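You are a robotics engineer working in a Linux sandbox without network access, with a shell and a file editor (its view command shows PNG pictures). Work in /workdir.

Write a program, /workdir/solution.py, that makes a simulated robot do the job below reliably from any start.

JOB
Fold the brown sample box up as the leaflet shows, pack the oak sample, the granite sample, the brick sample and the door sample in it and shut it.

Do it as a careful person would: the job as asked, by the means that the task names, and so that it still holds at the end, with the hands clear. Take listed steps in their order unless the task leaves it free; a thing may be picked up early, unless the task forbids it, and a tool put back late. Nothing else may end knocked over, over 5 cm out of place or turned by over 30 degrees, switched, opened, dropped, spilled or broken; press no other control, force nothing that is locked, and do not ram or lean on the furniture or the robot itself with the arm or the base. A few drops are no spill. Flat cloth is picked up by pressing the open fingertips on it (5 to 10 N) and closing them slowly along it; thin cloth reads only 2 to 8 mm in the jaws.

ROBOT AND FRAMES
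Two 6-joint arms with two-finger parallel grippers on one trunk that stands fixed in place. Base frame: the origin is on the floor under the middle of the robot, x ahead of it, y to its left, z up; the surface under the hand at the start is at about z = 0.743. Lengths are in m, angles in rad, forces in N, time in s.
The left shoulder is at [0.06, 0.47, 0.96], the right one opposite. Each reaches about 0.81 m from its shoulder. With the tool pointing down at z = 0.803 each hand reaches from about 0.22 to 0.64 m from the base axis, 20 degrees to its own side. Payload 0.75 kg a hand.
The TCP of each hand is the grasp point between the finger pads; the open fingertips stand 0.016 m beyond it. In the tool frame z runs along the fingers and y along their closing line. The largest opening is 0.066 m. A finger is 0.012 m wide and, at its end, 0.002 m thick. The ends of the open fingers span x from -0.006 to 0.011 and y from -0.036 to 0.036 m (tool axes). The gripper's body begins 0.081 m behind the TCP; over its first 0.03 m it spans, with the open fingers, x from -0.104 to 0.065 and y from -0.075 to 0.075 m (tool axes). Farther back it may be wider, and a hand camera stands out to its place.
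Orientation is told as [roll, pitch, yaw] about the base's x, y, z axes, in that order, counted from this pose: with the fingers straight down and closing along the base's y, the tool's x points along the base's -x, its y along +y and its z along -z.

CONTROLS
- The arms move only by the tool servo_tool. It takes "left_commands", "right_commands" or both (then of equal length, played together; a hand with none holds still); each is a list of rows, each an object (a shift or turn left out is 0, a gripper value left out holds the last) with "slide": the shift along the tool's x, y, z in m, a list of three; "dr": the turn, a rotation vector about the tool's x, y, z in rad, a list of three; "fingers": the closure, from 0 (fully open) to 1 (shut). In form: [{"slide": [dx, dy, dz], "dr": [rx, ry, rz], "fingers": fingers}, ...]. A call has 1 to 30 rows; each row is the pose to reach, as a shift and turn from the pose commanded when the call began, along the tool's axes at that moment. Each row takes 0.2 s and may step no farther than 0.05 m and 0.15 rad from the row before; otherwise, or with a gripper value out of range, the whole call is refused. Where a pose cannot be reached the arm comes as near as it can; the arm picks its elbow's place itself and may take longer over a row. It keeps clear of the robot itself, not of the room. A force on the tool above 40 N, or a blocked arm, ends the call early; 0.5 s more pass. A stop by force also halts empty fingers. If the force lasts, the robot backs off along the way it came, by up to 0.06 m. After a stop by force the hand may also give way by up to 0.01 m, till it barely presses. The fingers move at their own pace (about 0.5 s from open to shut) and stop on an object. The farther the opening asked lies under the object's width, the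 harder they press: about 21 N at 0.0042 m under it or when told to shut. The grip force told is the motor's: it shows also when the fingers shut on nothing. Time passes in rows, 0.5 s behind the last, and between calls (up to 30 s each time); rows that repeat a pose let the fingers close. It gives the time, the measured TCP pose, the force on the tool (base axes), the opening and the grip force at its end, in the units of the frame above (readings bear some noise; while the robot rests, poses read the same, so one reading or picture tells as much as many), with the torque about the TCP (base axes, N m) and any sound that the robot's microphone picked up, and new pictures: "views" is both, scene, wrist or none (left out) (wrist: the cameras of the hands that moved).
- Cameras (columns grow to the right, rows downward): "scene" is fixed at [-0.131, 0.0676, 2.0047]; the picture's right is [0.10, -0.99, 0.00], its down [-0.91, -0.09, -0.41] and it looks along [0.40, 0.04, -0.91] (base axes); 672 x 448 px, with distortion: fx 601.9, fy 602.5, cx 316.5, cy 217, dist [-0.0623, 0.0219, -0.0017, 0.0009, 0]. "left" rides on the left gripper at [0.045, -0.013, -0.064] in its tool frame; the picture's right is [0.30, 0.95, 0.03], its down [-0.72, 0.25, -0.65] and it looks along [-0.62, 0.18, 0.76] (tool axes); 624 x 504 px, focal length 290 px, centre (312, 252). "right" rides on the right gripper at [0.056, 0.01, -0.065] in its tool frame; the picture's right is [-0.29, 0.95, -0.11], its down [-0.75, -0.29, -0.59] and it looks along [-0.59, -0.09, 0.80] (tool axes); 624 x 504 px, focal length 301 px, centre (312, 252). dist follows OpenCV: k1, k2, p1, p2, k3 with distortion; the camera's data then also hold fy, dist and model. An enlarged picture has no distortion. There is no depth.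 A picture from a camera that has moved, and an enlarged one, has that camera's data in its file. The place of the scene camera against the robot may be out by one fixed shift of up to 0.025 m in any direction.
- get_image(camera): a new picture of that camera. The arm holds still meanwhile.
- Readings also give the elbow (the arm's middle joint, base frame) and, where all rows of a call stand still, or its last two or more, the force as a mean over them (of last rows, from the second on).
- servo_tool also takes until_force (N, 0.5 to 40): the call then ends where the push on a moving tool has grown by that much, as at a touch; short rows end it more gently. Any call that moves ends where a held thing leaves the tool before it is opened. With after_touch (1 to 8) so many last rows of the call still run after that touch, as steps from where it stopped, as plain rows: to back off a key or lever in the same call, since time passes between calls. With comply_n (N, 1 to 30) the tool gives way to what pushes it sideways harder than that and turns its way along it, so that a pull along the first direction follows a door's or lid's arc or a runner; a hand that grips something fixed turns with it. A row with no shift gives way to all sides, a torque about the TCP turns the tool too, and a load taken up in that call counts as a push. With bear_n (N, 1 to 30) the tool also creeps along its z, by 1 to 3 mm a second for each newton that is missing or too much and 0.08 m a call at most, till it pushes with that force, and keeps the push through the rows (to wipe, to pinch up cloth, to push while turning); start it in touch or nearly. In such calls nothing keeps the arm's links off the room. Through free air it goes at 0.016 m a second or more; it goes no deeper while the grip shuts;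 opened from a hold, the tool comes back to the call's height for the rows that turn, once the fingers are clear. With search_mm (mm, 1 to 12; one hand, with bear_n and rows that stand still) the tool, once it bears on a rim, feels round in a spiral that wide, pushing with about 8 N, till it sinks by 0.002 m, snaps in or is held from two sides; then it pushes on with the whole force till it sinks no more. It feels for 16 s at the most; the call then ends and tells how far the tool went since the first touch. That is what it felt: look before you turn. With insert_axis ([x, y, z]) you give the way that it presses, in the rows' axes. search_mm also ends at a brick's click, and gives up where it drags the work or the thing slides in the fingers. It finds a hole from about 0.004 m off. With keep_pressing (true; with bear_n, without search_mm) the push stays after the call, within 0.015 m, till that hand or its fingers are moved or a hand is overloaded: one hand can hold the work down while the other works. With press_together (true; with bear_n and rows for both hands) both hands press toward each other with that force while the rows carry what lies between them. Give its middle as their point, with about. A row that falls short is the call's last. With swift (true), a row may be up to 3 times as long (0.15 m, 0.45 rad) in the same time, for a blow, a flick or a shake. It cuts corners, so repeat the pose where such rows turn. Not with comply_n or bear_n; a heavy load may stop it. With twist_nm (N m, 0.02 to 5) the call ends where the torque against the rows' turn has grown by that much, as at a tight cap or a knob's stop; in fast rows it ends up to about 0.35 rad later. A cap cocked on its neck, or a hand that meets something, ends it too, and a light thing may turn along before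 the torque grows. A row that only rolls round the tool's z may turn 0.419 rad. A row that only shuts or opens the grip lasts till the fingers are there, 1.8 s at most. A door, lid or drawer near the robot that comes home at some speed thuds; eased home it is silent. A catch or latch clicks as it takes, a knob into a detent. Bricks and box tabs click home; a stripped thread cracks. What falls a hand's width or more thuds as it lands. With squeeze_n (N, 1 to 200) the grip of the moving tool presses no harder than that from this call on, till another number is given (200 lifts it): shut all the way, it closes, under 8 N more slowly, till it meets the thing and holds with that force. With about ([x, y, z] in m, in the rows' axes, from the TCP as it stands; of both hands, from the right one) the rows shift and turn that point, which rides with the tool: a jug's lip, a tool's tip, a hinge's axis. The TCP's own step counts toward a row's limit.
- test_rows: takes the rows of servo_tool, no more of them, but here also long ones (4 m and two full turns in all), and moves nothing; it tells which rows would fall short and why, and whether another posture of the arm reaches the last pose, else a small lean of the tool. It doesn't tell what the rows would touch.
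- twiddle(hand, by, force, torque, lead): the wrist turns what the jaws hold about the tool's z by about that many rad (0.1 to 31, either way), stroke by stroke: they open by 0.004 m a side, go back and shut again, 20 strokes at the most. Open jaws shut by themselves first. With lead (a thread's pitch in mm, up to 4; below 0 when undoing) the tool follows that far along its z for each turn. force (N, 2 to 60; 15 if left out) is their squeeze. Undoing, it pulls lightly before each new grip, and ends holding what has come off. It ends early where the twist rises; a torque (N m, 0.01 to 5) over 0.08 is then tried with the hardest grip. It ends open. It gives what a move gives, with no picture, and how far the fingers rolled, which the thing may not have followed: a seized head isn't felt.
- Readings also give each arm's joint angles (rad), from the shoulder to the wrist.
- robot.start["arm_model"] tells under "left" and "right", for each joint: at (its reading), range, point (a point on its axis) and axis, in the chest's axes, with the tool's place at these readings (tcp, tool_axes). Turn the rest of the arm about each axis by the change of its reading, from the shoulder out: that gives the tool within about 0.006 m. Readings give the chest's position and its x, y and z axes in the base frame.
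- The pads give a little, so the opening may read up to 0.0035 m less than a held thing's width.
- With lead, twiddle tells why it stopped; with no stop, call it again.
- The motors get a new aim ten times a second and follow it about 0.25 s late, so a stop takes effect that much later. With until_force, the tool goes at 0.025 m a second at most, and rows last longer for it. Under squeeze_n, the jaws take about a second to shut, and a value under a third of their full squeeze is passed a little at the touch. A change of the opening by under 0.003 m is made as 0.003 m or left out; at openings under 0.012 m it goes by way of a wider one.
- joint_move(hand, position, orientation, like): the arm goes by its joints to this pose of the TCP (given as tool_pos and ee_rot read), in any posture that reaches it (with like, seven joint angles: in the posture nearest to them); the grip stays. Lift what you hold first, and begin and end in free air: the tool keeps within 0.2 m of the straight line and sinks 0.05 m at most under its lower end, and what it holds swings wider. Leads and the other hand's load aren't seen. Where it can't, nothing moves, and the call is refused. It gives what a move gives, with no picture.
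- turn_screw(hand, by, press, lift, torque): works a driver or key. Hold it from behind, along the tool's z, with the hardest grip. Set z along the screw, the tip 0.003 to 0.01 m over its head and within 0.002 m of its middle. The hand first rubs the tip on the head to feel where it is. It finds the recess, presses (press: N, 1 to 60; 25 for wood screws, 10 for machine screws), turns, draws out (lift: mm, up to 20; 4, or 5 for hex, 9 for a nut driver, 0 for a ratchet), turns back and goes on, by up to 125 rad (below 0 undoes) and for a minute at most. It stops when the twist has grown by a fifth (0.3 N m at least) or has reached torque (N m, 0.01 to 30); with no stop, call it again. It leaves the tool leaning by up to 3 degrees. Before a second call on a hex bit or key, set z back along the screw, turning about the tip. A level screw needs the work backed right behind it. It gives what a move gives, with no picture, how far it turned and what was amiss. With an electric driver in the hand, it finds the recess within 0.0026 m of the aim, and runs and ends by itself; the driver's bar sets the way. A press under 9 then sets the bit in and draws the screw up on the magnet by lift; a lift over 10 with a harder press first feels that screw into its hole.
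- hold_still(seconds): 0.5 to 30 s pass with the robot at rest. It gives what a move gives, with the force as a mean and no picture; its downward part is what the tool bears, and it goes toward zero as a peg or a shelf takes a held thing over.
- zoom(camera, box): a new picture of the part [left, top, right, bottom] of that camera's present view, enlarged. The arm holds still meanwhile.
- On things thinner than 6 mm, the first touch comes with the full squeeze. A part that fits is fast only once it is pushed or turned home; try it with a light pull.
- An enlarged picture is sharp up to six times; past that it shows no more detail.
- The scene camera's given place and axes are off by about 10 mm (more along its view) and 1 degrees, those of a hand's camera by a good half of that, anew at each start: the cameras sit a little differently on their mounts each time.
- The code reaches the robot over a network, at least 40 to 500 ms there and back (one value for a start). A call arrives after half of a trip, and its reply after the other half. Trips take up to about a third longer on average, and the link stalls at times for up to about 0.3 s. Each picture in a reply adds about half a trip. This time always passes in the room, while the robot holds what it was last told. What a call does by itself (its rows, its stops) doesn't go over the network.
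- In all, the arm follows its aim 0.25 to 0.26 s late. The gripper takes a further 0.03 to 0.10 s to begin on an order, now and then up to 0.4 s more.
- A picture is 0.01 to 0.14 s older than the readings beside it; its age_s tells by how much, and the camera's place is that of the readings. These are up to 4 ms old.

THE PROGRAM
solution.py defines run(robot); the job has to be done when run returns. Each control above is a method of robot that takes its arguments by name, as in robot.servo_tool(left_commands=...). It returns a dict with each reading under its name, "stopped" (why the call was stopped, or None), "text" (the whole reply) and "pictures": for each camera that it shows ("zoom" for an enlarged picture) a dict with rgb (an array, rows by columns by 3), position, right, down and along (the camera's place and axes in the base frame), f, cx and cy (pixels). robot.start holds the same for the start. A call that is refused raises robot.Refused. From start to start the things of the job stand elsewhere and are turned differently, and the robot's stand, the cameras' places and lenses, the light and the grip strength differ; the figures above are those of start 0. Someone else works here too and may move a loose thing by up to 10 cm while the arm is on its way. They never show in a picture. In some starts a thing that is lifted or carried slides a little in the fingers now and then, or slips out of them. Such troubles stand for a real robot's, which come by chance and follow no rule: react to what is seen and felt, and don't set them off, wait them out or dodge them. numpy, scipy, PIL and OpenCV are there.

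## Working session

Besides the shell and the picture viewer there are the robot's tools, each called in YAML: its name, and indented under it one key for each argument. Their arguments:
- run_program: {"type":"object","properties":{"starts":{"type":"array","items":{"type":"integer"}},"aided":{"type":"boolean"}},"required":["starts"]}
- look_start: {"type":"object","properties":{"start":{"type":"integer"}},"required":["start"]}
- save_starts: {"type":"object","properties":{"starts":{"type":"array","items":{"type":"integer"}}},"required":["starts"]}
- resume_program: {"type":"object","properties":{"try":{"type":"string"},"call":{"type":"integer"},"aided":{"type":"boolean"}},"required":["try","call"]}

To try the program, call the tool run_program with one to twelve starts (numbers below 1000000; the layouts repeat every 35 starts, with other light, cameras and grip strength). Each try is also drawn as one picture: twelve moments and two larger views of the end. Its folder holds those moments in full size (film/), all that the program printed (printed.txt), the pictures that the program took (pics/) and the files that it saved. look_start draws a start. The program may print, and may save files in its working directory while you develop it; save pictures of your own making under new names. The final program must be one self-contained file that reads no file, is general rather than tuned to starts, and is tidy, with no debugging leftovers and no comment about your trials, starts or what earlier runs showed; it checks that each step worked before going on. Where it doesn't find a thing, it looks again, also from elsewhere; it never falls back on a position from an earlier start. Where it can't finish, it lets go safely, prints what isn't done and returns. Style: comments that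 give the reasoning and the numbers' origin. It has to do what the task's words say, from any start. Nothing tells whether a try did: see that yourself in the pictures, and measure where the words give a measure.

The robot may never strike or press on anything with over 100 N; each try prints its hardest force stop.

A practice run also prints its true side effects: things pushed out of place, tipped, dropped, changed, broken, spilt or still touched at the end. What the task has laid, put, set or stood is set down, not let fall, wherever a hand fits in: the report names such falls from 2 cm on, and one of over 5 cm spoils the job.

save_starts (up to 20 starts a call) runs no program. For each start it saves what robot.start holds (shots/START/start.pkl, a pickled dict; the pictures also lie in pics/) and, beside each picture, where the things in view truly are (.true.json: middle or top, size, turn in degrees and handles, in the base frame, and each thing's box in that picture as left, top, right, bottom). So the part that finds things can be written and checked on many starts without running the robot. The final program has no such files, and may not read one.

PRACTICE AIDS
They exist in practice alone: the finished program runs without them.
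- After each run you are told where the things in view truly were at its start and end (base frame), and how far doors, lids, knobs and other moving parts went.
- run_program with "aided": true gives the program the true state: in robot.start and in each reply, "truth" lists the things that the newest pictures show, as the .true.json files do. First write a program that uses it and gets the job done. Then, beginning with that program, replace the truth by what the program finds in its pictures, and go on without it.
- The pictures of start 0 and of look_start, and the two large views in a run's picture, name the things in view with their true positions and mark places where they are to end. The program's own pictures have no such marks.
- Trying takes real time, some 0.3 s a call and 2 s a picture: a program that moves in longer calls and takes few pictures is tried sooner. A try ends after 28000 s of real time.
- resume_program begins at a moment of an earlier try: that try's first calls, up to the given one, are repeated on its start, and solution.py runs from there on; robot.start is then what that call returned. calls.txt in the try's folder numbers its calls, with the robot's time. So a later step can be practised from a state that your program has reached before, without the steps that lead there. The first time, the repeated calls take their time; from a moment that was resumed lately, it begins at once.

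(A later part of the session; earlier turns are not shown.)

```bash
cd /workdir; ls -R runs/002_start1 | head -70; cat runs/002_start1/calls.txt; sed -n 2,40p runs/002_start1/printed.txt | cut -c1-600
```

```text
runs/002_start1:
calls.txt
film
film.png
pics
printed.txt
solution.py

runs/002_start1/film:
00_0s.png
01_0s.png
02_0s.png
03_0s.png
04_0s.png
05_0s.png
06_3s.png
07_3s.png
08_3s.png
09_3s.png
10_3s.png
11_3s.png

runs/002_start1/pics:
000_left.json
000_left.png
000_right.json
000_right.png
000_scene.json
000_scene.png
001_zoom.json
001_zoom.png
002_zoom.json
002_zoom.png
003_zoom.json
003_zoom.png
004_zoom.json
004_zoom.png
005_zoom.json
005_zoom.png
006_zoom.json
006_zoom.png
007_zoom.json
007_zoom.png
008_zoom.json
008_zoom.png
009_zoom.json
009_zoom.png
010_zoom.json
010_zoom.png
011_zoom.json
011_zoom.png
012_zoom.json
012_zoom.png
013_zoom.json
013_zoom.png
1 0.1 s zoom
2 0.3 s zoom
3 0.6 s zoom
4 0.8 s zoom
5 1.0 s zoom
6 1.2 s zoom
7 1.4 s zoom
8 1.7 s zoom
9 1.9 s zoom
10 2.1 s zoom
11 2.3 s zoom
12 2.5 s zoom
13 2.8 s zoom
2.78 times; it has an f, cx and cy of its own
{'position': array([0.0944, 0.7834, 1.3351]), 'right': array([-0.828 , -0.5607,  0.    ]), 'down': array([-0.3112,  0.4596, -0.8318]), 'along': array([ 0.4664, -0.6887, -0.5551]), 'f': 1417.8, 'cx': 322.0, 'cy': 14.3, 'age_s': 0.094} (448, 672, 3)
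[{"name": "brown sample box", "centre": [0.473, 0.166, 0.732], "size": [0.193, 0.163, 0.003], "yaw": -17.0, "tilt": 0, "foot_top_z": [0.731, 0.734]}, {"name": "oak sample", "centre": [0.427, -0.122, 0.741], "size": [0.07, 0.045, 0.021], "yaw": 47.0, "tilt": 0, "foot_top_z": [0.731, 0.752]}, {"name": "brown sample box inside", "top": [0.473, 0.167, 0.734], "size": [0.166, 0.126], "yaw": -17.0}, {"name": "granite sample", "centre": [0.522, -0.228, 0.741], "size": [0.065, 0.045, 0.021], "yaw": -84.0, "tilt": 0, "foot_top_z": [0.731, 0.752]}, {"name": "brick sample", "centre": [0.351, -0.209, 0.74
```

View /workdir/runs/002_start1/film.png

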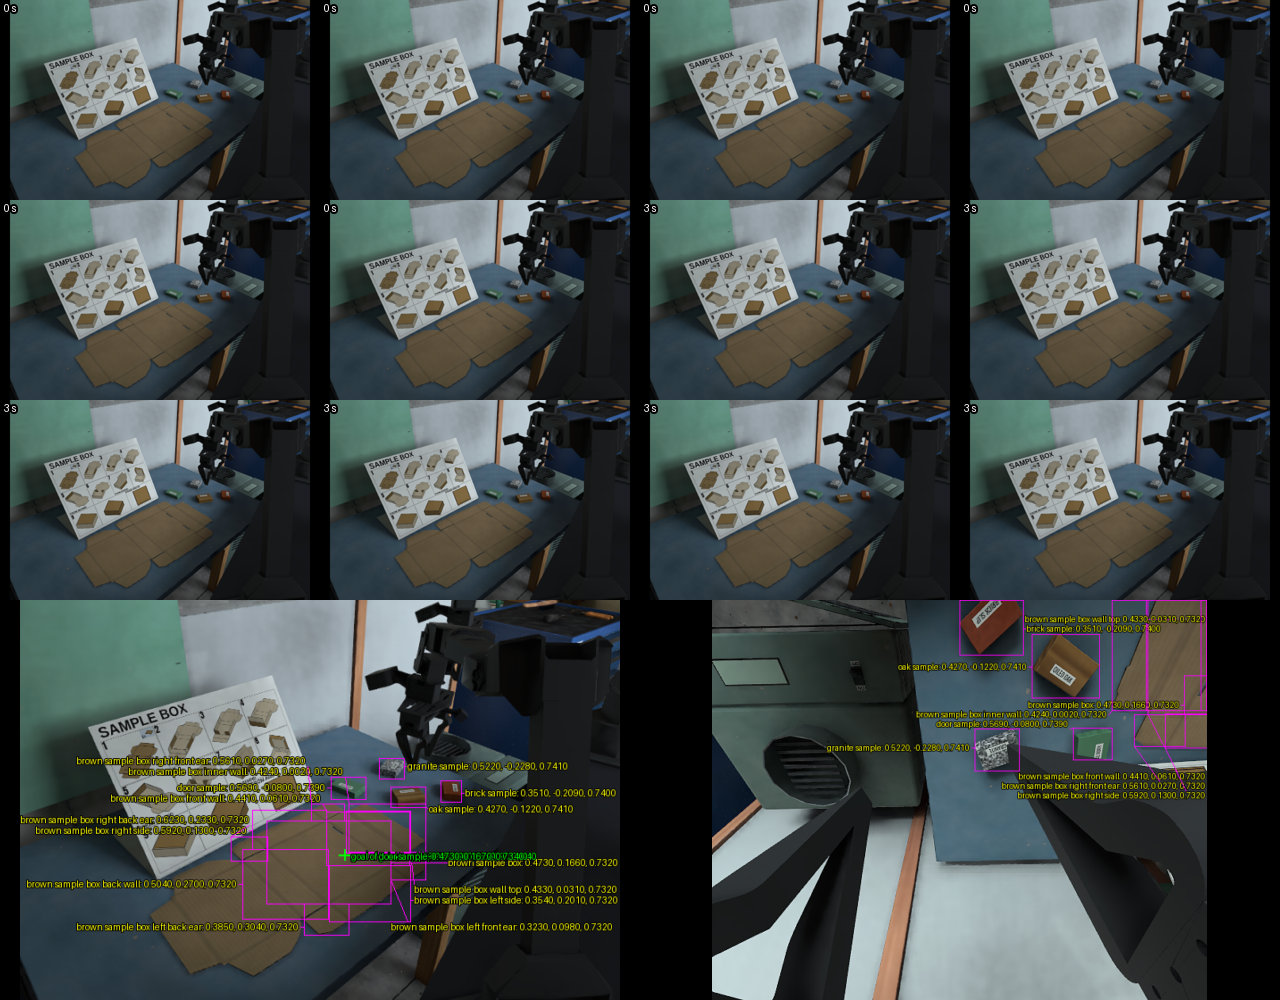

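```bash
cd /workdir; cat > mont.py <<'E'
import sys, cv2, numpy as np
def mont(files,out,cols=2,w=None):
    ims=[cv2.imread(f) if isinstance(f,str) else f for f in files]
    W=w or max(i.shape[1] for i in ims)
    ims=[cv2.resize(i,(W,int(i.shape[0]*W/i.shape[1])),interpolation=cv2.INTER_AREA) for i in ims]
    H=max(i.shape[0] for i in ims)
    o=[]
    for i,f in zip(ims,files):
        c=np.zeros((H,W,3),np.uint8); c[:i.shape[0]]=i
        if isinstance(f,str): cv2.putText(c,f.split('/')[-1][:-4],(3,14),0,0.5,(0,255,255),1)
        o.append(c)
    while len(o)%cols: o.append(np.zeros((H,W,3),np.uint8))
    cv2.imwrite(out,np.vstack([np.hstack(o[k:k+cols]) for k in range(0,len(o),cols)]))
if __name__=='__main__':
    mont(sys.argv[4:],sys.argv[1],int(sys.argv[2]),int(sys.argv[3]))
E
P=runs/002_start1/pics; python3 mont.py tmp/a.png 3 600 $P/00[2-9]_zoom.png $P/010_zoom.png;  python3 mont.py tmp/b.png 2 672 $P/001_zoom.png $P/01[1-3]_zoom.png
```

```text
(no output)
```

View /workdir/tmp/a.png

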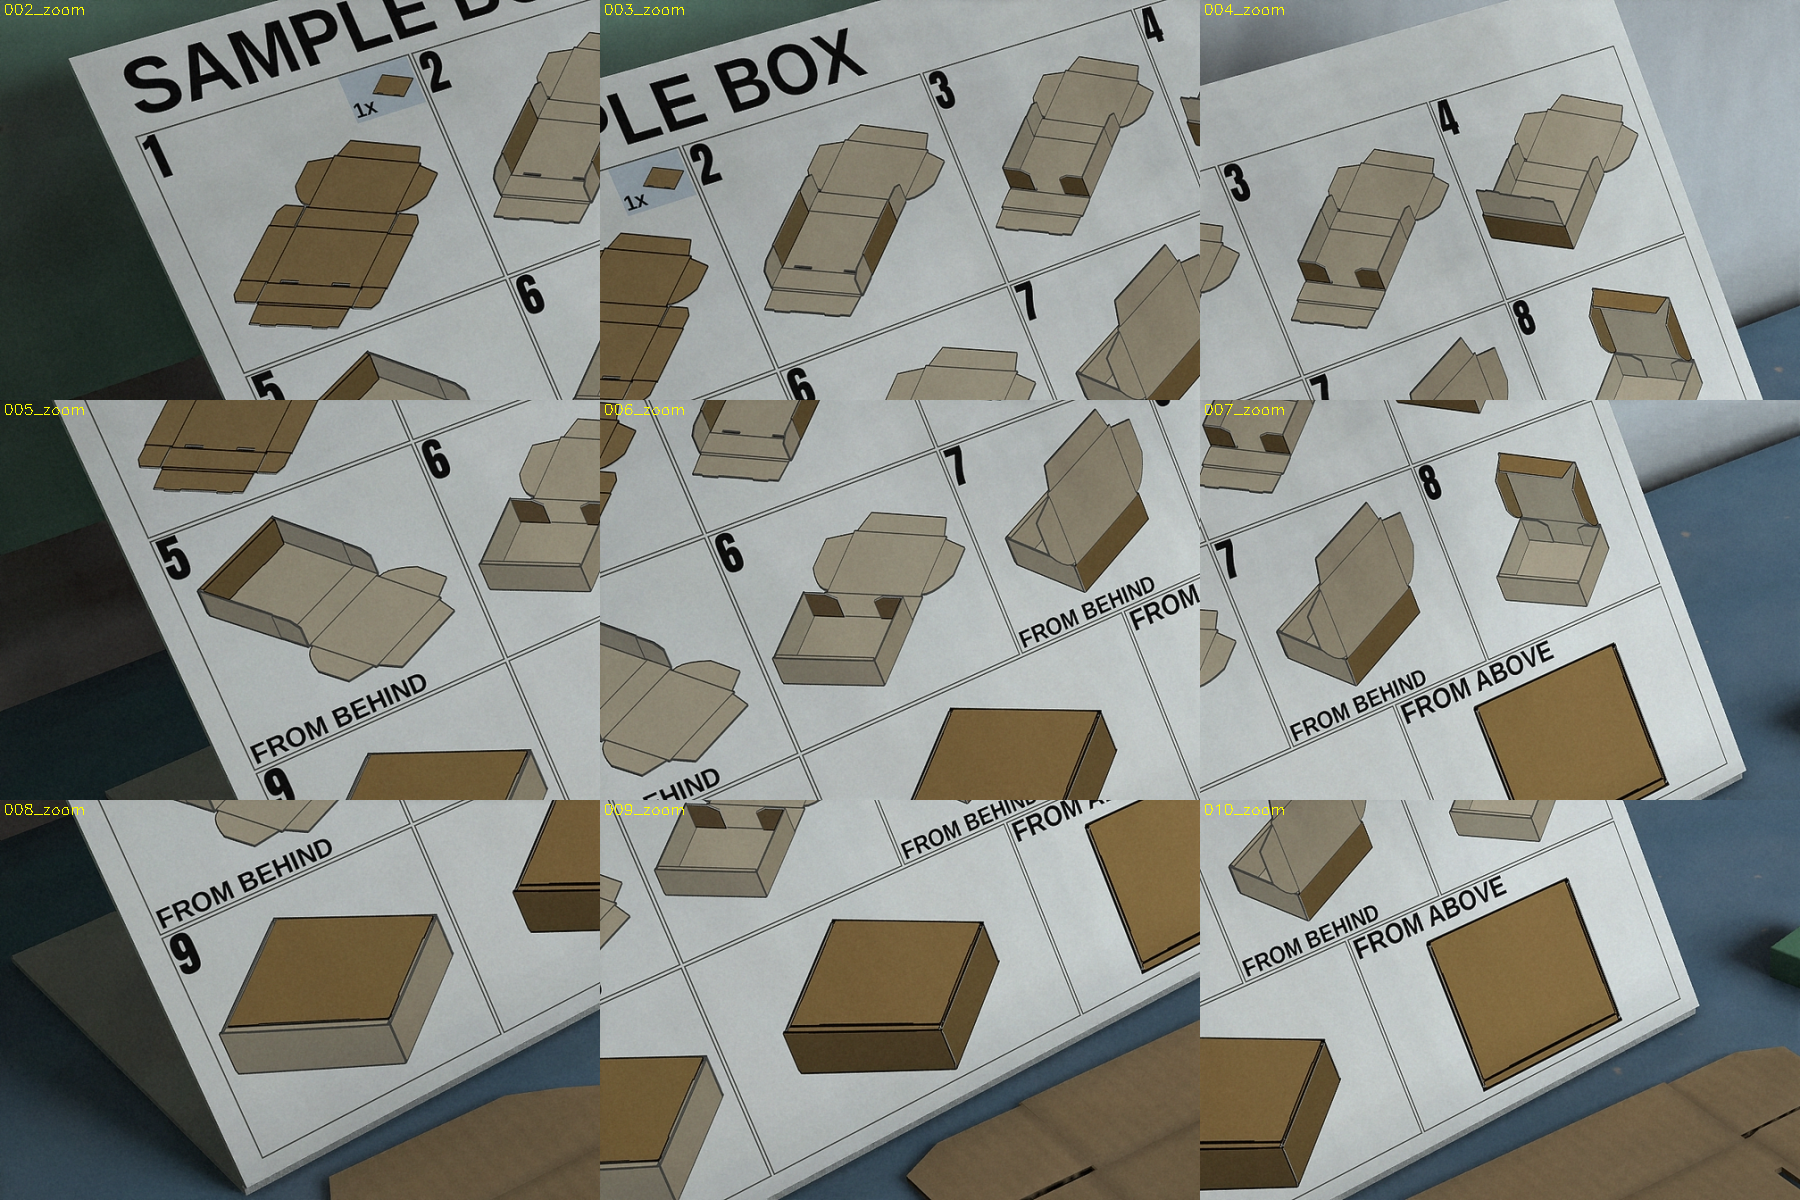

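View /workdir/tmp/b.png

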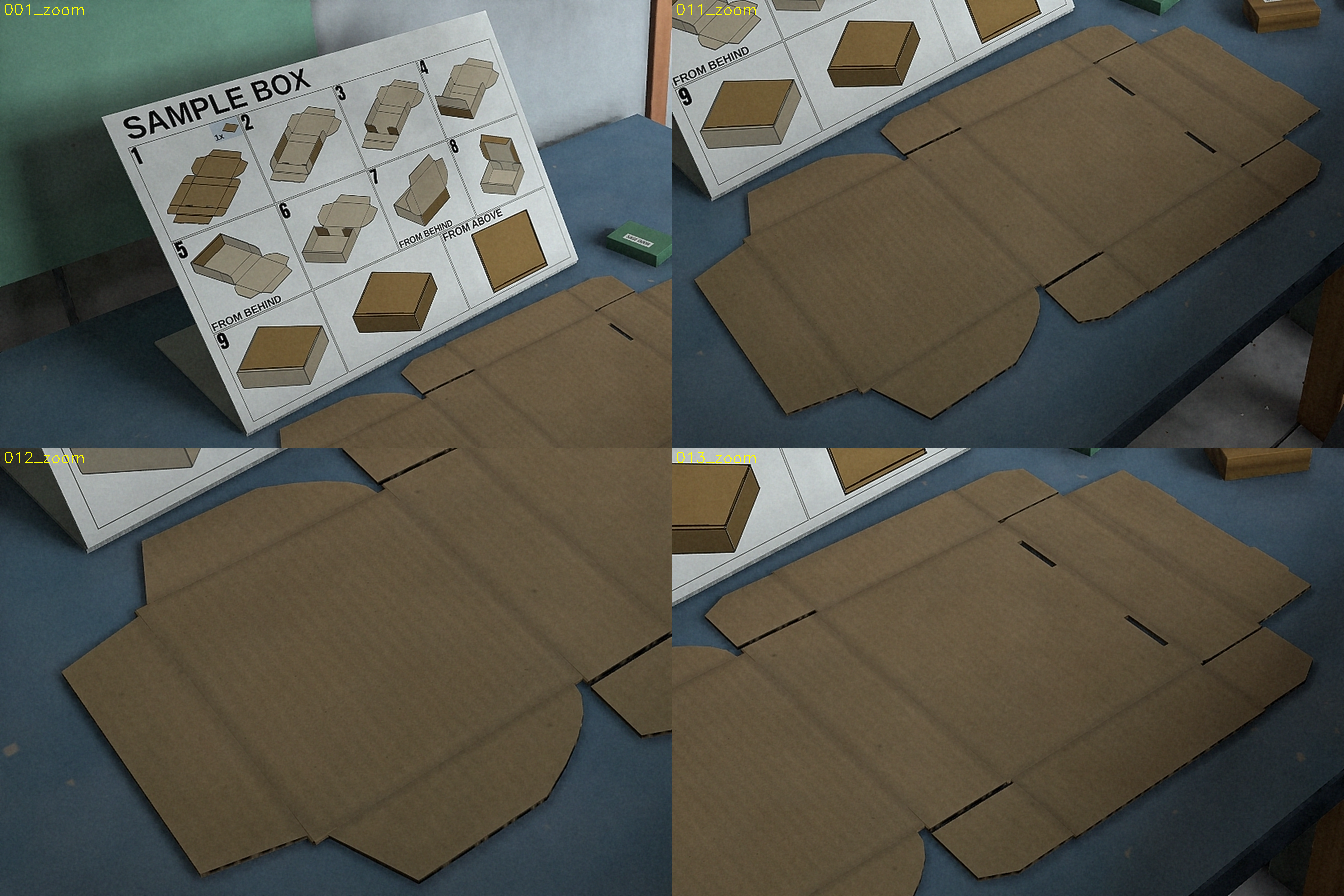

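```bash
cd /workdir; python3 - <<'E'
import json, numpy as np, collections, glob
acc=collections.defaultdict(lambda: collections.defaultdict(list))
for i in range(20):
    T={}
    for c in ('scene','left','right'):
        for o in json.load(open(f'shots/{i}/pics/000_{c}.true.json'))['things']: T[o['name']]=o
    b=T['brown sample box']; c=np.array(b['centre']); a=np.radians(b['yaw'])
    if 'brown sample box back wall' in T and 'brown sample box wall top' in T:
        d=np.array(T['brown sample box back wall']['centre'])-T['brown sample box wall top']['centre']; a=np.arctan2(d[1],d[0])-np.pi/2
    R=np.array([[np.cos(a),-np.sin(a),0],[np.sin(a),np.cos(a),0],[0,0,1]])
    for n,o in T.items():
        if 'pivot' in o:
            acc[n]['c'].append(R.T@(o['centre']-c)); acc[n]['p'].append(R.T@(o['pivot']-c)); acc[n]['a'].append(R.T@o['axis']); acc[n]['so'].append(o['shut_open'])
            if 'handles' in o: acc[n]['h'].append(R.T@(o['handles'][0]-c))
        elif 'sample' not in n: print(i,n,np.round(R.T@(o['centre']-c),3),o.get('size'),o['yaw']-b['yaw'])
for n,d in acc.items():
    print(n,len(d['c']),{k:np.round(np.mean(v,0),4).tolist() for k,v in d.items()})
E
python3 - <<'E'
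import json,numpy as np,cv2
P='/workdir/runs/002_start1/pics/011_zoom'
c=json.load(open(P+'.json')); im=cv2.imread(P+'.png'); print(c)
E
```

```text
2 leaflet [ 0.284 -0.256  0.131] [0.42, 0.193, 0.265] -125.0
5 leaflet [ 0.321 -0.066  0.131] [0.42, 0.193, 0.265] -89.0
12 leaflet [0.263 0.082 0.131] [0.42, 0.193, 0.265] -92.0
18 leaflet [0.343 0.047 0.132] [0.42, 0.193, 0.265] -88.0
brown sample box inner wall 16 {'c': [-0.0, -0.1705, 0.0], 'p': [-0.0002, -0.1434, 0.0], 'a': [-1.0012, -0.0003, 0.0], 'so': [90.0, 0.0], 'h': [-0.0003, -0.1896, 0.0]}
brown sample box left front ear 17 {'c': [-0.1241, -0.1074, 0.0], 'p': [-0.1249, -0.078, 0.0], 'a': [-1.0011, 0.0002, 0.0], 'so': [90.0, 0.0], 'h': [-0.1132, -0.13, 0.0]}
brown sample box front wall 20 {'c': [-0.0001, -0.1092, 0.0], 'p': [-0.0001, -0.0816, 0.0], 'a': [-1.001, -0.0005, 0.0], 'so': [90.0, 0.0]}
brown sample box wall top 19 {'c': [-0.0001, -0.1401, 0.0], 'p': [-0.0, -0.1364, 0.0], 'a': [-1.0012, -0.0002, 0.0], 'so': [90.0, 0.0]}
brown sample box left side 19 {'c': [-0.1243, 0.0001, 0.0], 'p': [-0.0964, 0.0001, 0.0], 'a': [-0.0004, 1.0009, 0.0], 'so': [90.0, 0.0]}
brown sample box back wall 20 {'c': [-0.0002, 0.1093, 0.0], 'p': [-0.0001, 0.0815, 0.0], 'a': [1.001, 0.0005, 0.0], 'so': [90.0, 0.0]}
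brown sample box right side 20 {'c': [0.1242, 0.0001, 0.0], 'p': [0.0965, 0.0001, 0.0], 'a': [0.0005, -1.001, 0.0], 'so': [90.0, 0.0]}
brown sample box left back ear 18 {'c': [-0.1241, 0.1077, 0.0], 'p': [-0.1247, 0.0782, 0.0], 'a': [1.0007, 0.0004, 0.0], 'so': [90.0, 0.0], 'h': [-0.1131, 0.1302, 0.0]}
brown sample box right front ear 20 {'c': [0.124, -0.1075, 0.0], 'p': [0.1247, -0.0781, 0.0], 'a': [-1.001, -0.0005, 0.0], 'so': [90.0, 0.0], 'h': [0.1197, -0.1302, 0.0]}
brown sample box right back ear 19 {'c': [0.124, 0.1076, 0.0], 'p': [0.1248, 0.0783, 0.0], 'a': [1.0011, 0.0008, 0.0], 'so': [90.0, 0.0], 'h': [0.1197, 0.1302, 0.0]}
brown sample box lid 5 {'c': [-0.0004, 0.213, 0.0], 'p': [-0.0004, 0.1366, 0.0], 'a': [1.0011, 0.0015, 0.0], 'so': [90.0, 0.0]}
brown sample box right lid wing 2 {'c': [0.112, 0.2169, 0.0], 'p': [0.0905, 0.213, 0.0], 'a': [0.0041, -1.0006, 0.0], 'so': [90.0, 0.0], 'h': [0.1296, 0.2296, 0.0]}
brown sample box left lid wing 1 {'c': [-0.1128, 0.2168, 0.0], 'p': [-0.0919, 0.2133, 0.0], 'a': [0.004, 1.0002, 0.0], 'so': [90.0, 0.0], 'h': [-0.1305, 0.2302, 0.0]}
{'position': [0.0944, 0.7834, 1.3351], 'right': [-0.828, -0.5607, 0.0], 'down': [-0.3112, 0.4596, -0.8318], 'along': [0.4664, -0.6887, -0.5551], 'f': 1028.4, 'cx': 418.0, 'cy': 20.1, 'age_s': 0.045}
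```

View /workdir/tmp/m6.png

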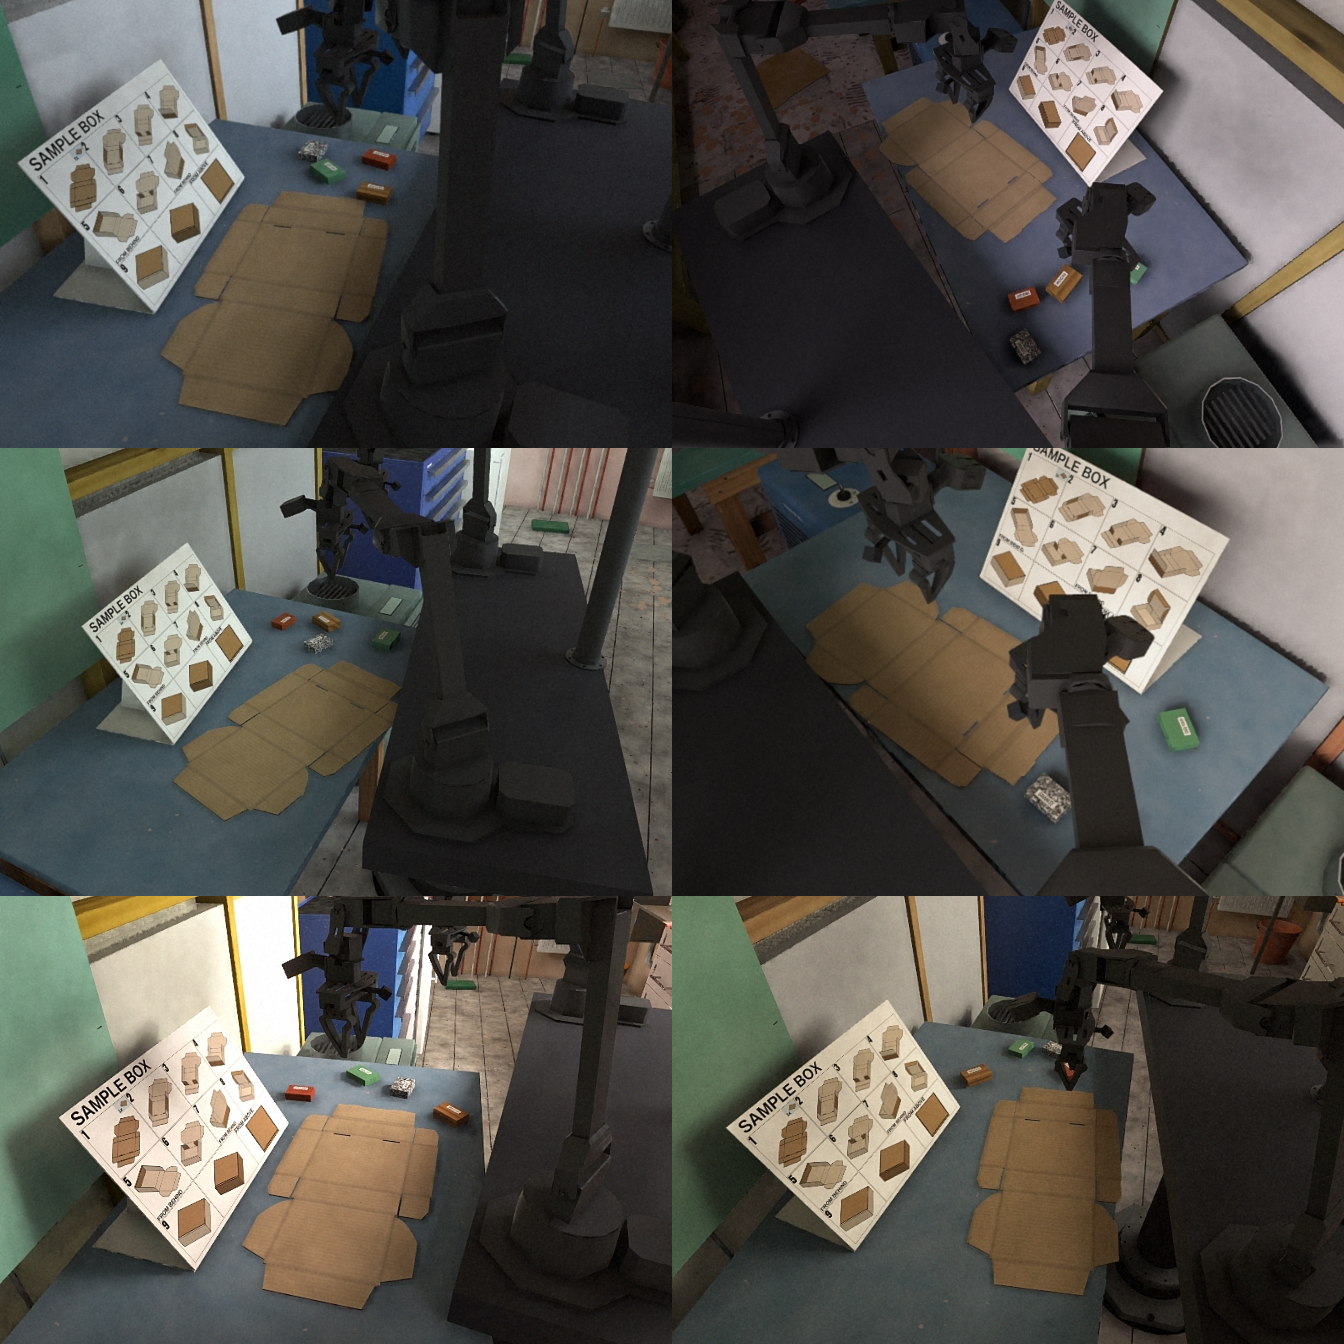

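```bash
cd /workdir; cat > solution.py <<'E'
import json, numpy as np
from scipy.spatial.transform import Rotation as Rot
def run(robot):
    for box in ([230,200,455,420],[250,200,360,275],[340,200,450,275],[250,260,360,335],[340,260,450,335],[230,295,340,370],[330,295,440,370],[240,340,350,415],[320,340,430,415],[270,40,420,170],[305,105,395,165]):
        r=robot.zoom(camera='scene',box=box)
    print(r['text'])
    def show(r): print(r['t'],r['stopped'],r['left_tool_pos'],r['left_ee_rot'],r['left_ft_force'],r['left_torque'],r['left_opening'],r['left_joint angles'])
    show(robot.start)
    r=robot.servo_tool(left_commands=[{'dr':[0,0,0.3927*k]} for k in range(1,5)],views='both'); show(r); print(r['text'])
    for box in ([270,40,420,170],[305,105,395,165]): robot.zoom(camera='scene',box=box)
    r=robot.servo_tool(left_commands=[{'fingers':1}],views='wrist'); show(r)
    for box in ([270,40,420,170],[305,105,395,165]): robot.zoom(camera='scene',box=box)
    r=robot.servo_tool(left_commands=[{'dr':[0,0,-0.3927*k]} for k in range(1,5)]); show(r)
    for d in ([0,0,.1],[0,0,0],[0,0,-.1],[0,0,.1],[.05,0,0],[-.05,0,0],[-.05,0,0],[.05,0,0],[0,.05,0],[0,-.05,0],[0,-.05,0],[0,.05,0],[0,0,.002],[0,0,.002],[0,0,-.002],[0,0,-.002],[0,0,-.002],[0,0,-.002],[0,0,-.002],[0,0,-.002],[0,0,-.002]):
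        r=robot.servo_tool(left_commands=[{'slide':list(np.array(d)*k/5)} for k in range(1,6)]); print(d,end=' '); show(r)
    r=robot.hold_still(seconds=2); show(r)
    r=robot.test_rows(left_commands=[{'slide':[-0.5,0,0]}]); print(r['text'])
    r=robot.servo_tool(left_commands=[{'slide':[0,0,0.01*k]} for k in range(1,31)],until_force=5,views='both'); show(r); print(r['text'])
    for k in range(6):
        r=robot.servo_tool(left_commands=[{'slide':[0,0,0.002*(k>0)]}]); show(r)
E
```

```text
(no output)
```

run_program:
  starts: [10]
  aided: true

```text
start 10: the program ran to its end; ended at 60 s after 48 calls; force stops 0; side effects: sample box is still touched; picture: runs/003_start10/film.png
truly, at the start (base frame, m): brown sample box middle [0.423, 0.291, 0.741], turned 9.0 degrees; oak sample middle [0.287, 0.071, 0.75], turned -29.0 degrees; brown sample box inside top [0.423, 0.293, 0.742], turned 9.0 degrees; granite sample middle [0.424, -0.006, 0.75], turned -90.0 degrees; brick sample middle [0.646, 0.113, 0.749], turned 13.0 degrees; door sample middle [0.538, -0.031, 0.748], turned -27.0 degrees; brown sample box back wall middle [0.406, 0.399, 0.741], turned to -0.0 degrees (shut 90.0, open 0.0); brown sample box right side middle [0.546, 0.311, 0.741], turned to 0.0 degrees (shut 90.0, open 0.0); brown sample box right back ear middle [0.529, 0.417, 0.741], turned to 0.0 degrees (shut 90.0, open 0.0); brown sample box left side middle [0.301, 0.271, 0.741], turned to 0.0 degrees (shut 90.0, open 0.0); brown sample box front wall middle [0.441, 0.183, 0.741], turned to -0.0 degrees (shut 90.0, open 0.0); brown sample box left back ear middle [0.284, 0.377, 0.741], turned to 0.0 degrees (shut 90.0, open 0.0); brown sample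 box wall top middle [0.446, 0.152, 0.741], turned to -0.0 degrees (shut 90.0, open 0.0); brown sample box right front ear middle [0.563, 0.204, 0.741], turned to -0.0 degrees (shut 90.0, open 0.0); brown sample box lid middle [0.389, 0.501, 0.741], turned to 0.0 degrees (shut 90.0, open 0.0); brown sample box left front ear middle [0.318, 0.165, 0.741], turned to -0.0 degrees (shut 90.0, open 0.0)
truly, at the end (base frame, m): brown sample box middle [0.424, 0.291, 0.741], turned 9.0 degrees; oak sample middle [0.287, 0.071, 0.75], turned -29.0 degrees; brown sample box inside top [0.423, 0.292, 0.742], turned 9.0 degrees; granite sample middle [0.424, -0.006, 0.75], turned -90.0 degrees; brick sample middle [0.646, 0.113, 0.749], turned 13.0 degrees; door sample middle [0.538, -0.031, 0.748], turned -27.0 degrees; brown sample box back wall middle [0.406, 0.399, 0.741], turned to 0.0 degrees (shut 90.0, open 0.0); brown sample box right side middle [0.546, 0.311, 0.741], turned to 0.0 degrees (shut 90.0, open 0.0); brown sample box front wall middle [0.441, 0.183, 0.741], turned to 0.0 degrees (shut 90.0, open 0.0); brown sample box left side middle [0.301, 0.271, 0.741], turned to 0.0 degrees (shut 90.0, open 0.0); brown sample box right back ear middle [0.529, 0.417, 0.741], turned to 0.0 degrees (shut 90.0, open 0.0); brown sample box left back ear middle [0.284, 0.377, 0.741], turned to 0.0 degrees (shut 90.0, open 0.0); brown sample box wall top middle [0.446, 0.152, 0.741], turned to -0.0 degrees (shut 90.0, open 0.0); brown sample box right front ear middle [0.563, 0.204, 0.741], turned to 0.0 degrees (shut 90.0, open 0.0); brown sample box lid middle [0.389, 0.501, 0.741], turned to -0.0 degrees (shut 90.0, open 0.0); brown sample box left front ear middle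 [0.318, 0.165, 0.741], turned to 0.0 degrees (shut 90.0, open 0.0)
truly, parts that move: brown sample box back wall turns from 90 (shut) to 0 (open) degrees: -0 at the start, -0 to -0 on the way, 0 at the end; brown sample box right side turns from 90 (shut) to 0 (open) degrees: 0 at the start, 0 to 0 on the way, 0 at the end; brown sample box right back ear turns from 90 (shut) to 0 (open) degrees: 0 at the start, 0 to 0 on the way, 0 at the end; brown sample box left side turns from 90 (shut) to 0 (open) degrees: 0 at the start, 0 to 0 on the way, 0 at the end; brown sample box front wall turns from 90 (shut) to 0 (open) degrees: -0 at the start, -0 to -0 on the way, 0 at the end; brown sample box left back ear turns from 90 (shut) to 0 (open) degrees: 0 at the start, 0 to 0 on the way, 0 at the end; brown sample box wall top turns from 90 (shut) to 0 (open) degrees: -0 at the start, -0 to -0 on the way, -0 at the end; brown sample box right front ear turns from 90 (shut) to 0 (open) degrees: -0 at the start, -0 to -0 on the way, 0 at the end
5, -3.0] [-0.03, -0.12, 0.01] 0.0 [0.391, 0.236, 0.0, 1.763, -0.002, 1.18, 0.391]
46.6 None [0.424, 0.3204, 0.9139] [0.016, 0.033, 0.0] [-0.3, -0.4, -3.4] [-0.02, -0.09, -0.01] 0.0 [0.391, 0.236, 0.0, 1.763, -0.002, 1.18, 0.391]
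left hand would fall short: row 1 (row 1: the arm is stretched; short by 0.306 m and 0.0 rad; no clear posture reaches the last pose from here)
54.6 stopped in row 18 (left hand): the force on the tool changed by as much as was asked; the commanded pose now lies on the row's line, as far along as the tool got [0.4282, 0.319, 0.7593] [0.003, 0.004, -0.002] [-0.5, -0.3, 4.1] [-0.01, -0.13, -0.01] 0.0 [0.389, 0.536, 0.0, 1.901, -0.002, 0.709, 0.389]
t: 54.6
left_tool_pos: [0.4282, 0.319, 0.7593]
left_ee_rot: [0.003, 0.004, -0.002]
left_ft_force: [-0.5, -0.3, 4.1]
left_torque: [-0.01, -0.13, -0.01]
left_opening: 0.0
left_grasp_force: 25.9
left_joint angles: [0.389, 0.536, 0.0, 1.901, -0.002, 0.709, 0.389]
left_elbow: [0.2492, 0.392, 1.1871]
right_tool_pos: [0.3499, -0.0422, 1.029]
right_ee_rot: [-0.014, 0.012, 0.004]
right_ft_force: [-0.5, -0.7, -0.6]
right_torque: [-0.01, -0.04, 0.02]
right_opening: 0.066
right_grasp_force: 0.1
right_joint angles: [0.974, 0.642, 0.0, 0.714, 0.002, 1.805, 0.97]
right_elbow: [0.1881, -0.282, 1.1651]
left joints allow a turn about the tool's z of: [3.316, -2.618]
chest position: [0.0001, -0.0002, 0.96]
chest axes: [[1.0, 0.0, 0.0001], [0.0, 1.0, 0.0001], [-0.0001, -0.0001, 1.0]]
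stopped in row 18 (left hand): the force on the tool changed by as much as was asked; the commanded pose now lies on the row's line, as far along as the tool got
55.7 None [0.4282, 0.319, 0.7593] [0.003, 0.004, -0.002] [-1.3, -0.4, 4.4] [-0.02, -0.11, -0.03] 0.0 [0.389, 0.536, 0.0, 1.901, -0.002, 0.709, 0.389]
56.6 None [0.4282, 0.319, 0.7592] [0.003, 0.004, -0.002] [-1.7, 0.0, 3.6] [0.02, 0.02, -0.05] 0.0 [0.389, 0.536, 0.0, 1.901, -0.002, 0.709, 0.389]
57.5 None [0.4282, 0.319, 0.7592] [0.003, 0.004, -0.002] [-3.6, 1.0, 5.7] [0.07, 0.09, -0.03] 0.0 [0.389, 0.536, 0.0, 1.901, -0.002, 0.709, 0.389]
58.3 None [0.4282, 0.319, 0.7591] [0.002, 0.002, -0.002] [-4.6, 2.4, 11.4] [0.08, 0.17, 0.0] 0.0 [0.389, 0.536, 0.0, 1.901, -0.002, 0.709, 0.389]
59.2 None [0.4283, 0.319, 0.759] [0.002, 0.002, -0.002] [-6.7, 2.8, 17.0] [0.13, 0.19, 0.03] 0.0 [0.389, 0.538, 0.0, 1.901, -0.002, 0.707, 0.389]
60.1 None [0.4285, 0.319, 0.7589] [0.002, 0.002, -0.002] [-9.1, 3.0, 22.1] [0.1, 0.25, -0.01] 0.0 [0.389, 0.538, 0.0, 1.901, -0.002, 0.707, 0.389]
```

```bash
cd /workdir; grep -v '^left_\|^right_\|^chest' runs/003_start10/printed.txt | head -34 | cut -c1-200; P=runs/003_start10/pics; ls $P/*.png | xargs -n1 basename | tr '\n' ' '; python3 mont.py tmp/a.png 3 600 $P/01[0-9]_*.png
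```

```text
7.41 times; it has an f, cx and cy of its own
0.0 None [0.4276, 0.3195, 1.0123] [0.007, 0.016, -0.002] [-0.7, 0.0, -0.9] [-0.02, 0.0, -0.01] 0.066 [0.389, 0.147, 0.0, 1.545, 0.0, 1.468, 0.387]
4.5 None [0.4276, 0.3192, 1.0123] [-0.016, 0.007, -1.568] [-1.2, 0.3, -0.3] [-0.02, 0.01, 0.01] 0.066 [0.389, 0.147, 0.0, 1.545, 0.0, 1.468, -1.178]
t: 4.5
left joints allow a turn about the tool's z of: [1.745, -4.189]
6.6 None [0.4282, 0.3187, 1.0122] [-0.012, 0.005, -1.572] [1.4, -0.4, 0.8] [0.04, 0.13, 0.03] 0.0 [0.389, 0.147, 0.0, 1.545, 0.0, 1.464, -1.185]
8.7 None [0.4273, 0.3196, 1.0123] [0.009, 0.016, -0.011] [-2.5, 0.5, -1.0] [-0.02, -0.14, 0.01] 0.0 [0.389, 0.147, 0.0, 1.545, -0.002, 1.47, 0.379]
[0, 0, 0.1] 10.3 None [0.4281, 0.3197, 0.9192] [0.003, 0.004, -0.005] [1.1, -0.1, 2.5] [0.05, 0.07, 0.01] 0.0 [0.389, 0.222, 0.0, 1.763, -0.002, 1.162, 0.384]
[0, 0, 0] 12.0 None [0.4275, 0.3198, 0.9178] [0.003, 0.005, -0.005] [1.2, -0.6, 1.0] [0.07, 0.1, 0.03] 0.0 [0.389, 0.222, 0.0, 1.766, -0.002, 1.159, 0.384]
[0, 0, -0.1] 13.7 None [0.4269, 0.3198, 1.0024] [0.016, 0.035, -0.004] [0.4, -0.1, -2.4] [-0.03, -0.12, -0.04] 0.0 [0.389, 0.162, 0.0, 1.557, -0.002, 1.461, 0.386]
[0, 0, 0.1] 15.4 None [0.429, 0.3192, 0.9177] [0.003, 0.003, -0.002] [0.7, -0.1, 3.1] [0.08, 0.07, 0.0] 0.0 [0.389, 0.227, 0.0, 1.761, -0.002, 1.161, 0.387]
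[0.05, 0, 0] 17.1 None [0.3773, 0.3214, 0.9102] [0.012, 0.021, -0.001] [3.7, -1.2, -1.4] [0.09, 0.15, -0.03] 0.0 [0.44, 0.106, 0.0, 1.958, -0.002, 1.101, 0.438]
[-0.05, 0, 0] 18.7 None [0.4231, 0.321, 0.9133] [0.007, 0.012, 0.0] [-3.7, 2.2, -0.3] [-0.09, -0.13, -0.02] 0.0 [0.391, 0.218, 0.0, 1.789, -0.002, 1.148, 0.389]
[-0.05, 0, 0] 20.4 None [0.4736, 0.3191, 0.9128] [0.007, 0.016, 0.0] [-5.1, 2.4, -0.4] [-0.04, -0.14, 0.02] 0.0 [0.351, 0.367, 0.0, 1.567, -0.002, 1.225, 0.349]
[0.05, 0, 0] 22.1 None [0.4274, 0.321, 0.9089] [0.012, 0.025, -0.002] [5.7, -1.7, -0.6] [0.02, 0.08, -0.05] 0.0 [0.386, 0.246, 0.0, 1.765, -0.002, 1.159, 0.386]
[0, 0.05, 0] 23.8 None [0.4258, 0.3672, 0.9093] [0.007, 0.026, 0.0] [5.5, -2.0, -0.3] [0.04, 0.12, -0.02] 0.0 [0.274, 0.197, 0.0, 1.836, 0.0, 1.136, 0.274]
[0, -0.05, 0] 25.4 None [0.4239, 0.3216, 0.9131] [0.007, 0.012, -0.002] [-4.0, 1.5, -1.4] [-0.04, -0.13, -0.01] 0.0 [0.387, 0.222, 0.0, 1.785, -0.002, 1.15, 0.386]
[0, -0.05, 0] 27.1 None [0.4251, 0.2714, 0.9121] [0.009, 0.012, -0.002] [-4.4, 2.4, -0.4] [0.01, -0.14, -0.03] 0.0 [0.499, 0.291, 0.0, 1.684, -0.002, 1.182, 0.497]
[0, 0.05, 0] 28.8 None [0.4274, 0.3189, 0.9072] [0.012, 0.024, 0.0] [4.0, -2.3, -0.6] [0.01, 0.13, 0.03] 0.0 [0.391, 0.25, 0.0, 1.766, -0.002, 1.154, 0.391]
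[0, 0, 0.002] 30.5 None [0.4276, 0.3188, 0.907] [0.01, 0.023, 0.0] [5.2, -2.4, 0.1] [0.06, 0.09, 0.04] 0.0 [0.391, 0.25, 0.0, 1.766, -0.002, 1.152, 0.391]
[0, 0, 0.002] 32.2 None [0.4272, 0.3189, 0.9058] [0.01, 0.023, 0.0] [4.6, -2.8, -0.7] [0.04, 0.14, -0.02] 0.0 [0.391, 0.25, 0.0, 1.77, -0.002, 1.147, 0.391]
[0, 0, -0.002] 33.8 None [0.427, 0.319, 0.9056] [0.01, 0.023, 0.0] [4.4, -1.4, -1.7] [0.02, 0.02, 0.01] 0.0 [0.391, 0.25, 0.0, 1.772, -0.002, 1.145, 0.391]
[0, 0, -0.002] 35.5 None [0.4266, 0.3193, 0.9062] [0.012, 0.024, 0.0] [3.2, -1.5, -1.8] [-0.04, -0.11, 0.02] 0.0 [0.391, 0.248, 0.0, 1.772, -0.002, 1.148, 0.391]
[0, 0, -0.002] 37.2 None [0.4258, 0.3198, 0.9071] [0.012, 0.026, 0.0] [2.4, -0.9, -2.7] [-0.04, -0.1, -0.01] 0.0 [0.391, 0.246, 0.0, 1.772, -0.002, 1.154, 0.391]
[0, 0, -0.002] 38.9 None [0.4243, 0.3204, 0.9085] [0.014, 0.031, 0.0] [0.3, -0.3, -2.2] [-0.05, -0.1, 0.02] 0.0 [0.391, 0.243, 0.0, 1.772, -0.002, 1.162, 0.391]
[0, 0, -0.002] 40.6 None [0.4244, 0.3202, 0.9091] [0.016, 0.035, 0.0] [0.2, 0.5, -2.6] [-0.06, -0.08, -0.02] 0.0 [0.391, 0.243, 0.0, 1.768, -0.002, 1.169, 0.391]
[0, 0, -0.002] 42.3 None [0.4236, 0.3205, 0.9111] [0.016, 0.035, 0.0] [0.7, 0.2, -2.5] [-0.04, -0.09, 0.01] 0.0 [0.391, 0.239, 0.0, 1.768, -0.002, 1.173, 0.391]
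[0, 0, -0.002] 43.9 None [0.424, 0.3204, 0.9139] [0.016, 0.033, 0.0] [0.4, 0.5, -3.0] [-0.03, -0.12, 0.01] 0.0 [0.391, 0.236, 0.0, 1.763, -0.002, 1.18, 0.391]
46.6 None [0.424, 0.3204, 0.9139] [0.016, 0.033, 0.0] [-0.3, -0.4, -3.4] [-0.02, -0.09, -0.01] 0.0 [0.391, 0.236, 0.0, 1.763, -0.002, 1.18, 0.391]
left hand would fall short: row 1 (row 1: the arm is stretched; short by 0.306 m and 0.0 rad; no clear posture reaches the last pose from here)
54.6 stopped in row 18 (left hand): the force on the tool changed by as much as was asked; the commanded pose now lies on the row's line, as far along as the tool got [0.4282, 0.319, 0.7593] [0.003, 0
t: 54.6
left joints allow a turn about the tool's z of: [3.316, -2.618]
stopped in row 18 (left hand): the force on the tool changed by as much as was asked; the commanded pose now lies on the row's line, as far along as the tool got
000_left.png 000_right.png 000_scene.png 001_zoom.png 002_zoom.png 003_zoom.png 004_zoom.png 005_zoom.png 006_zoom.png 007_zoom.png 008_zoom.png 009_zoom.png 010_zoom.png 011_zoom.png 012_left.png 012_scene.png 013_zoom.png 014_zoom.png 015_left.png 016_zoom.png 017_zoom.png 050_left.png 050_scene.png 
```

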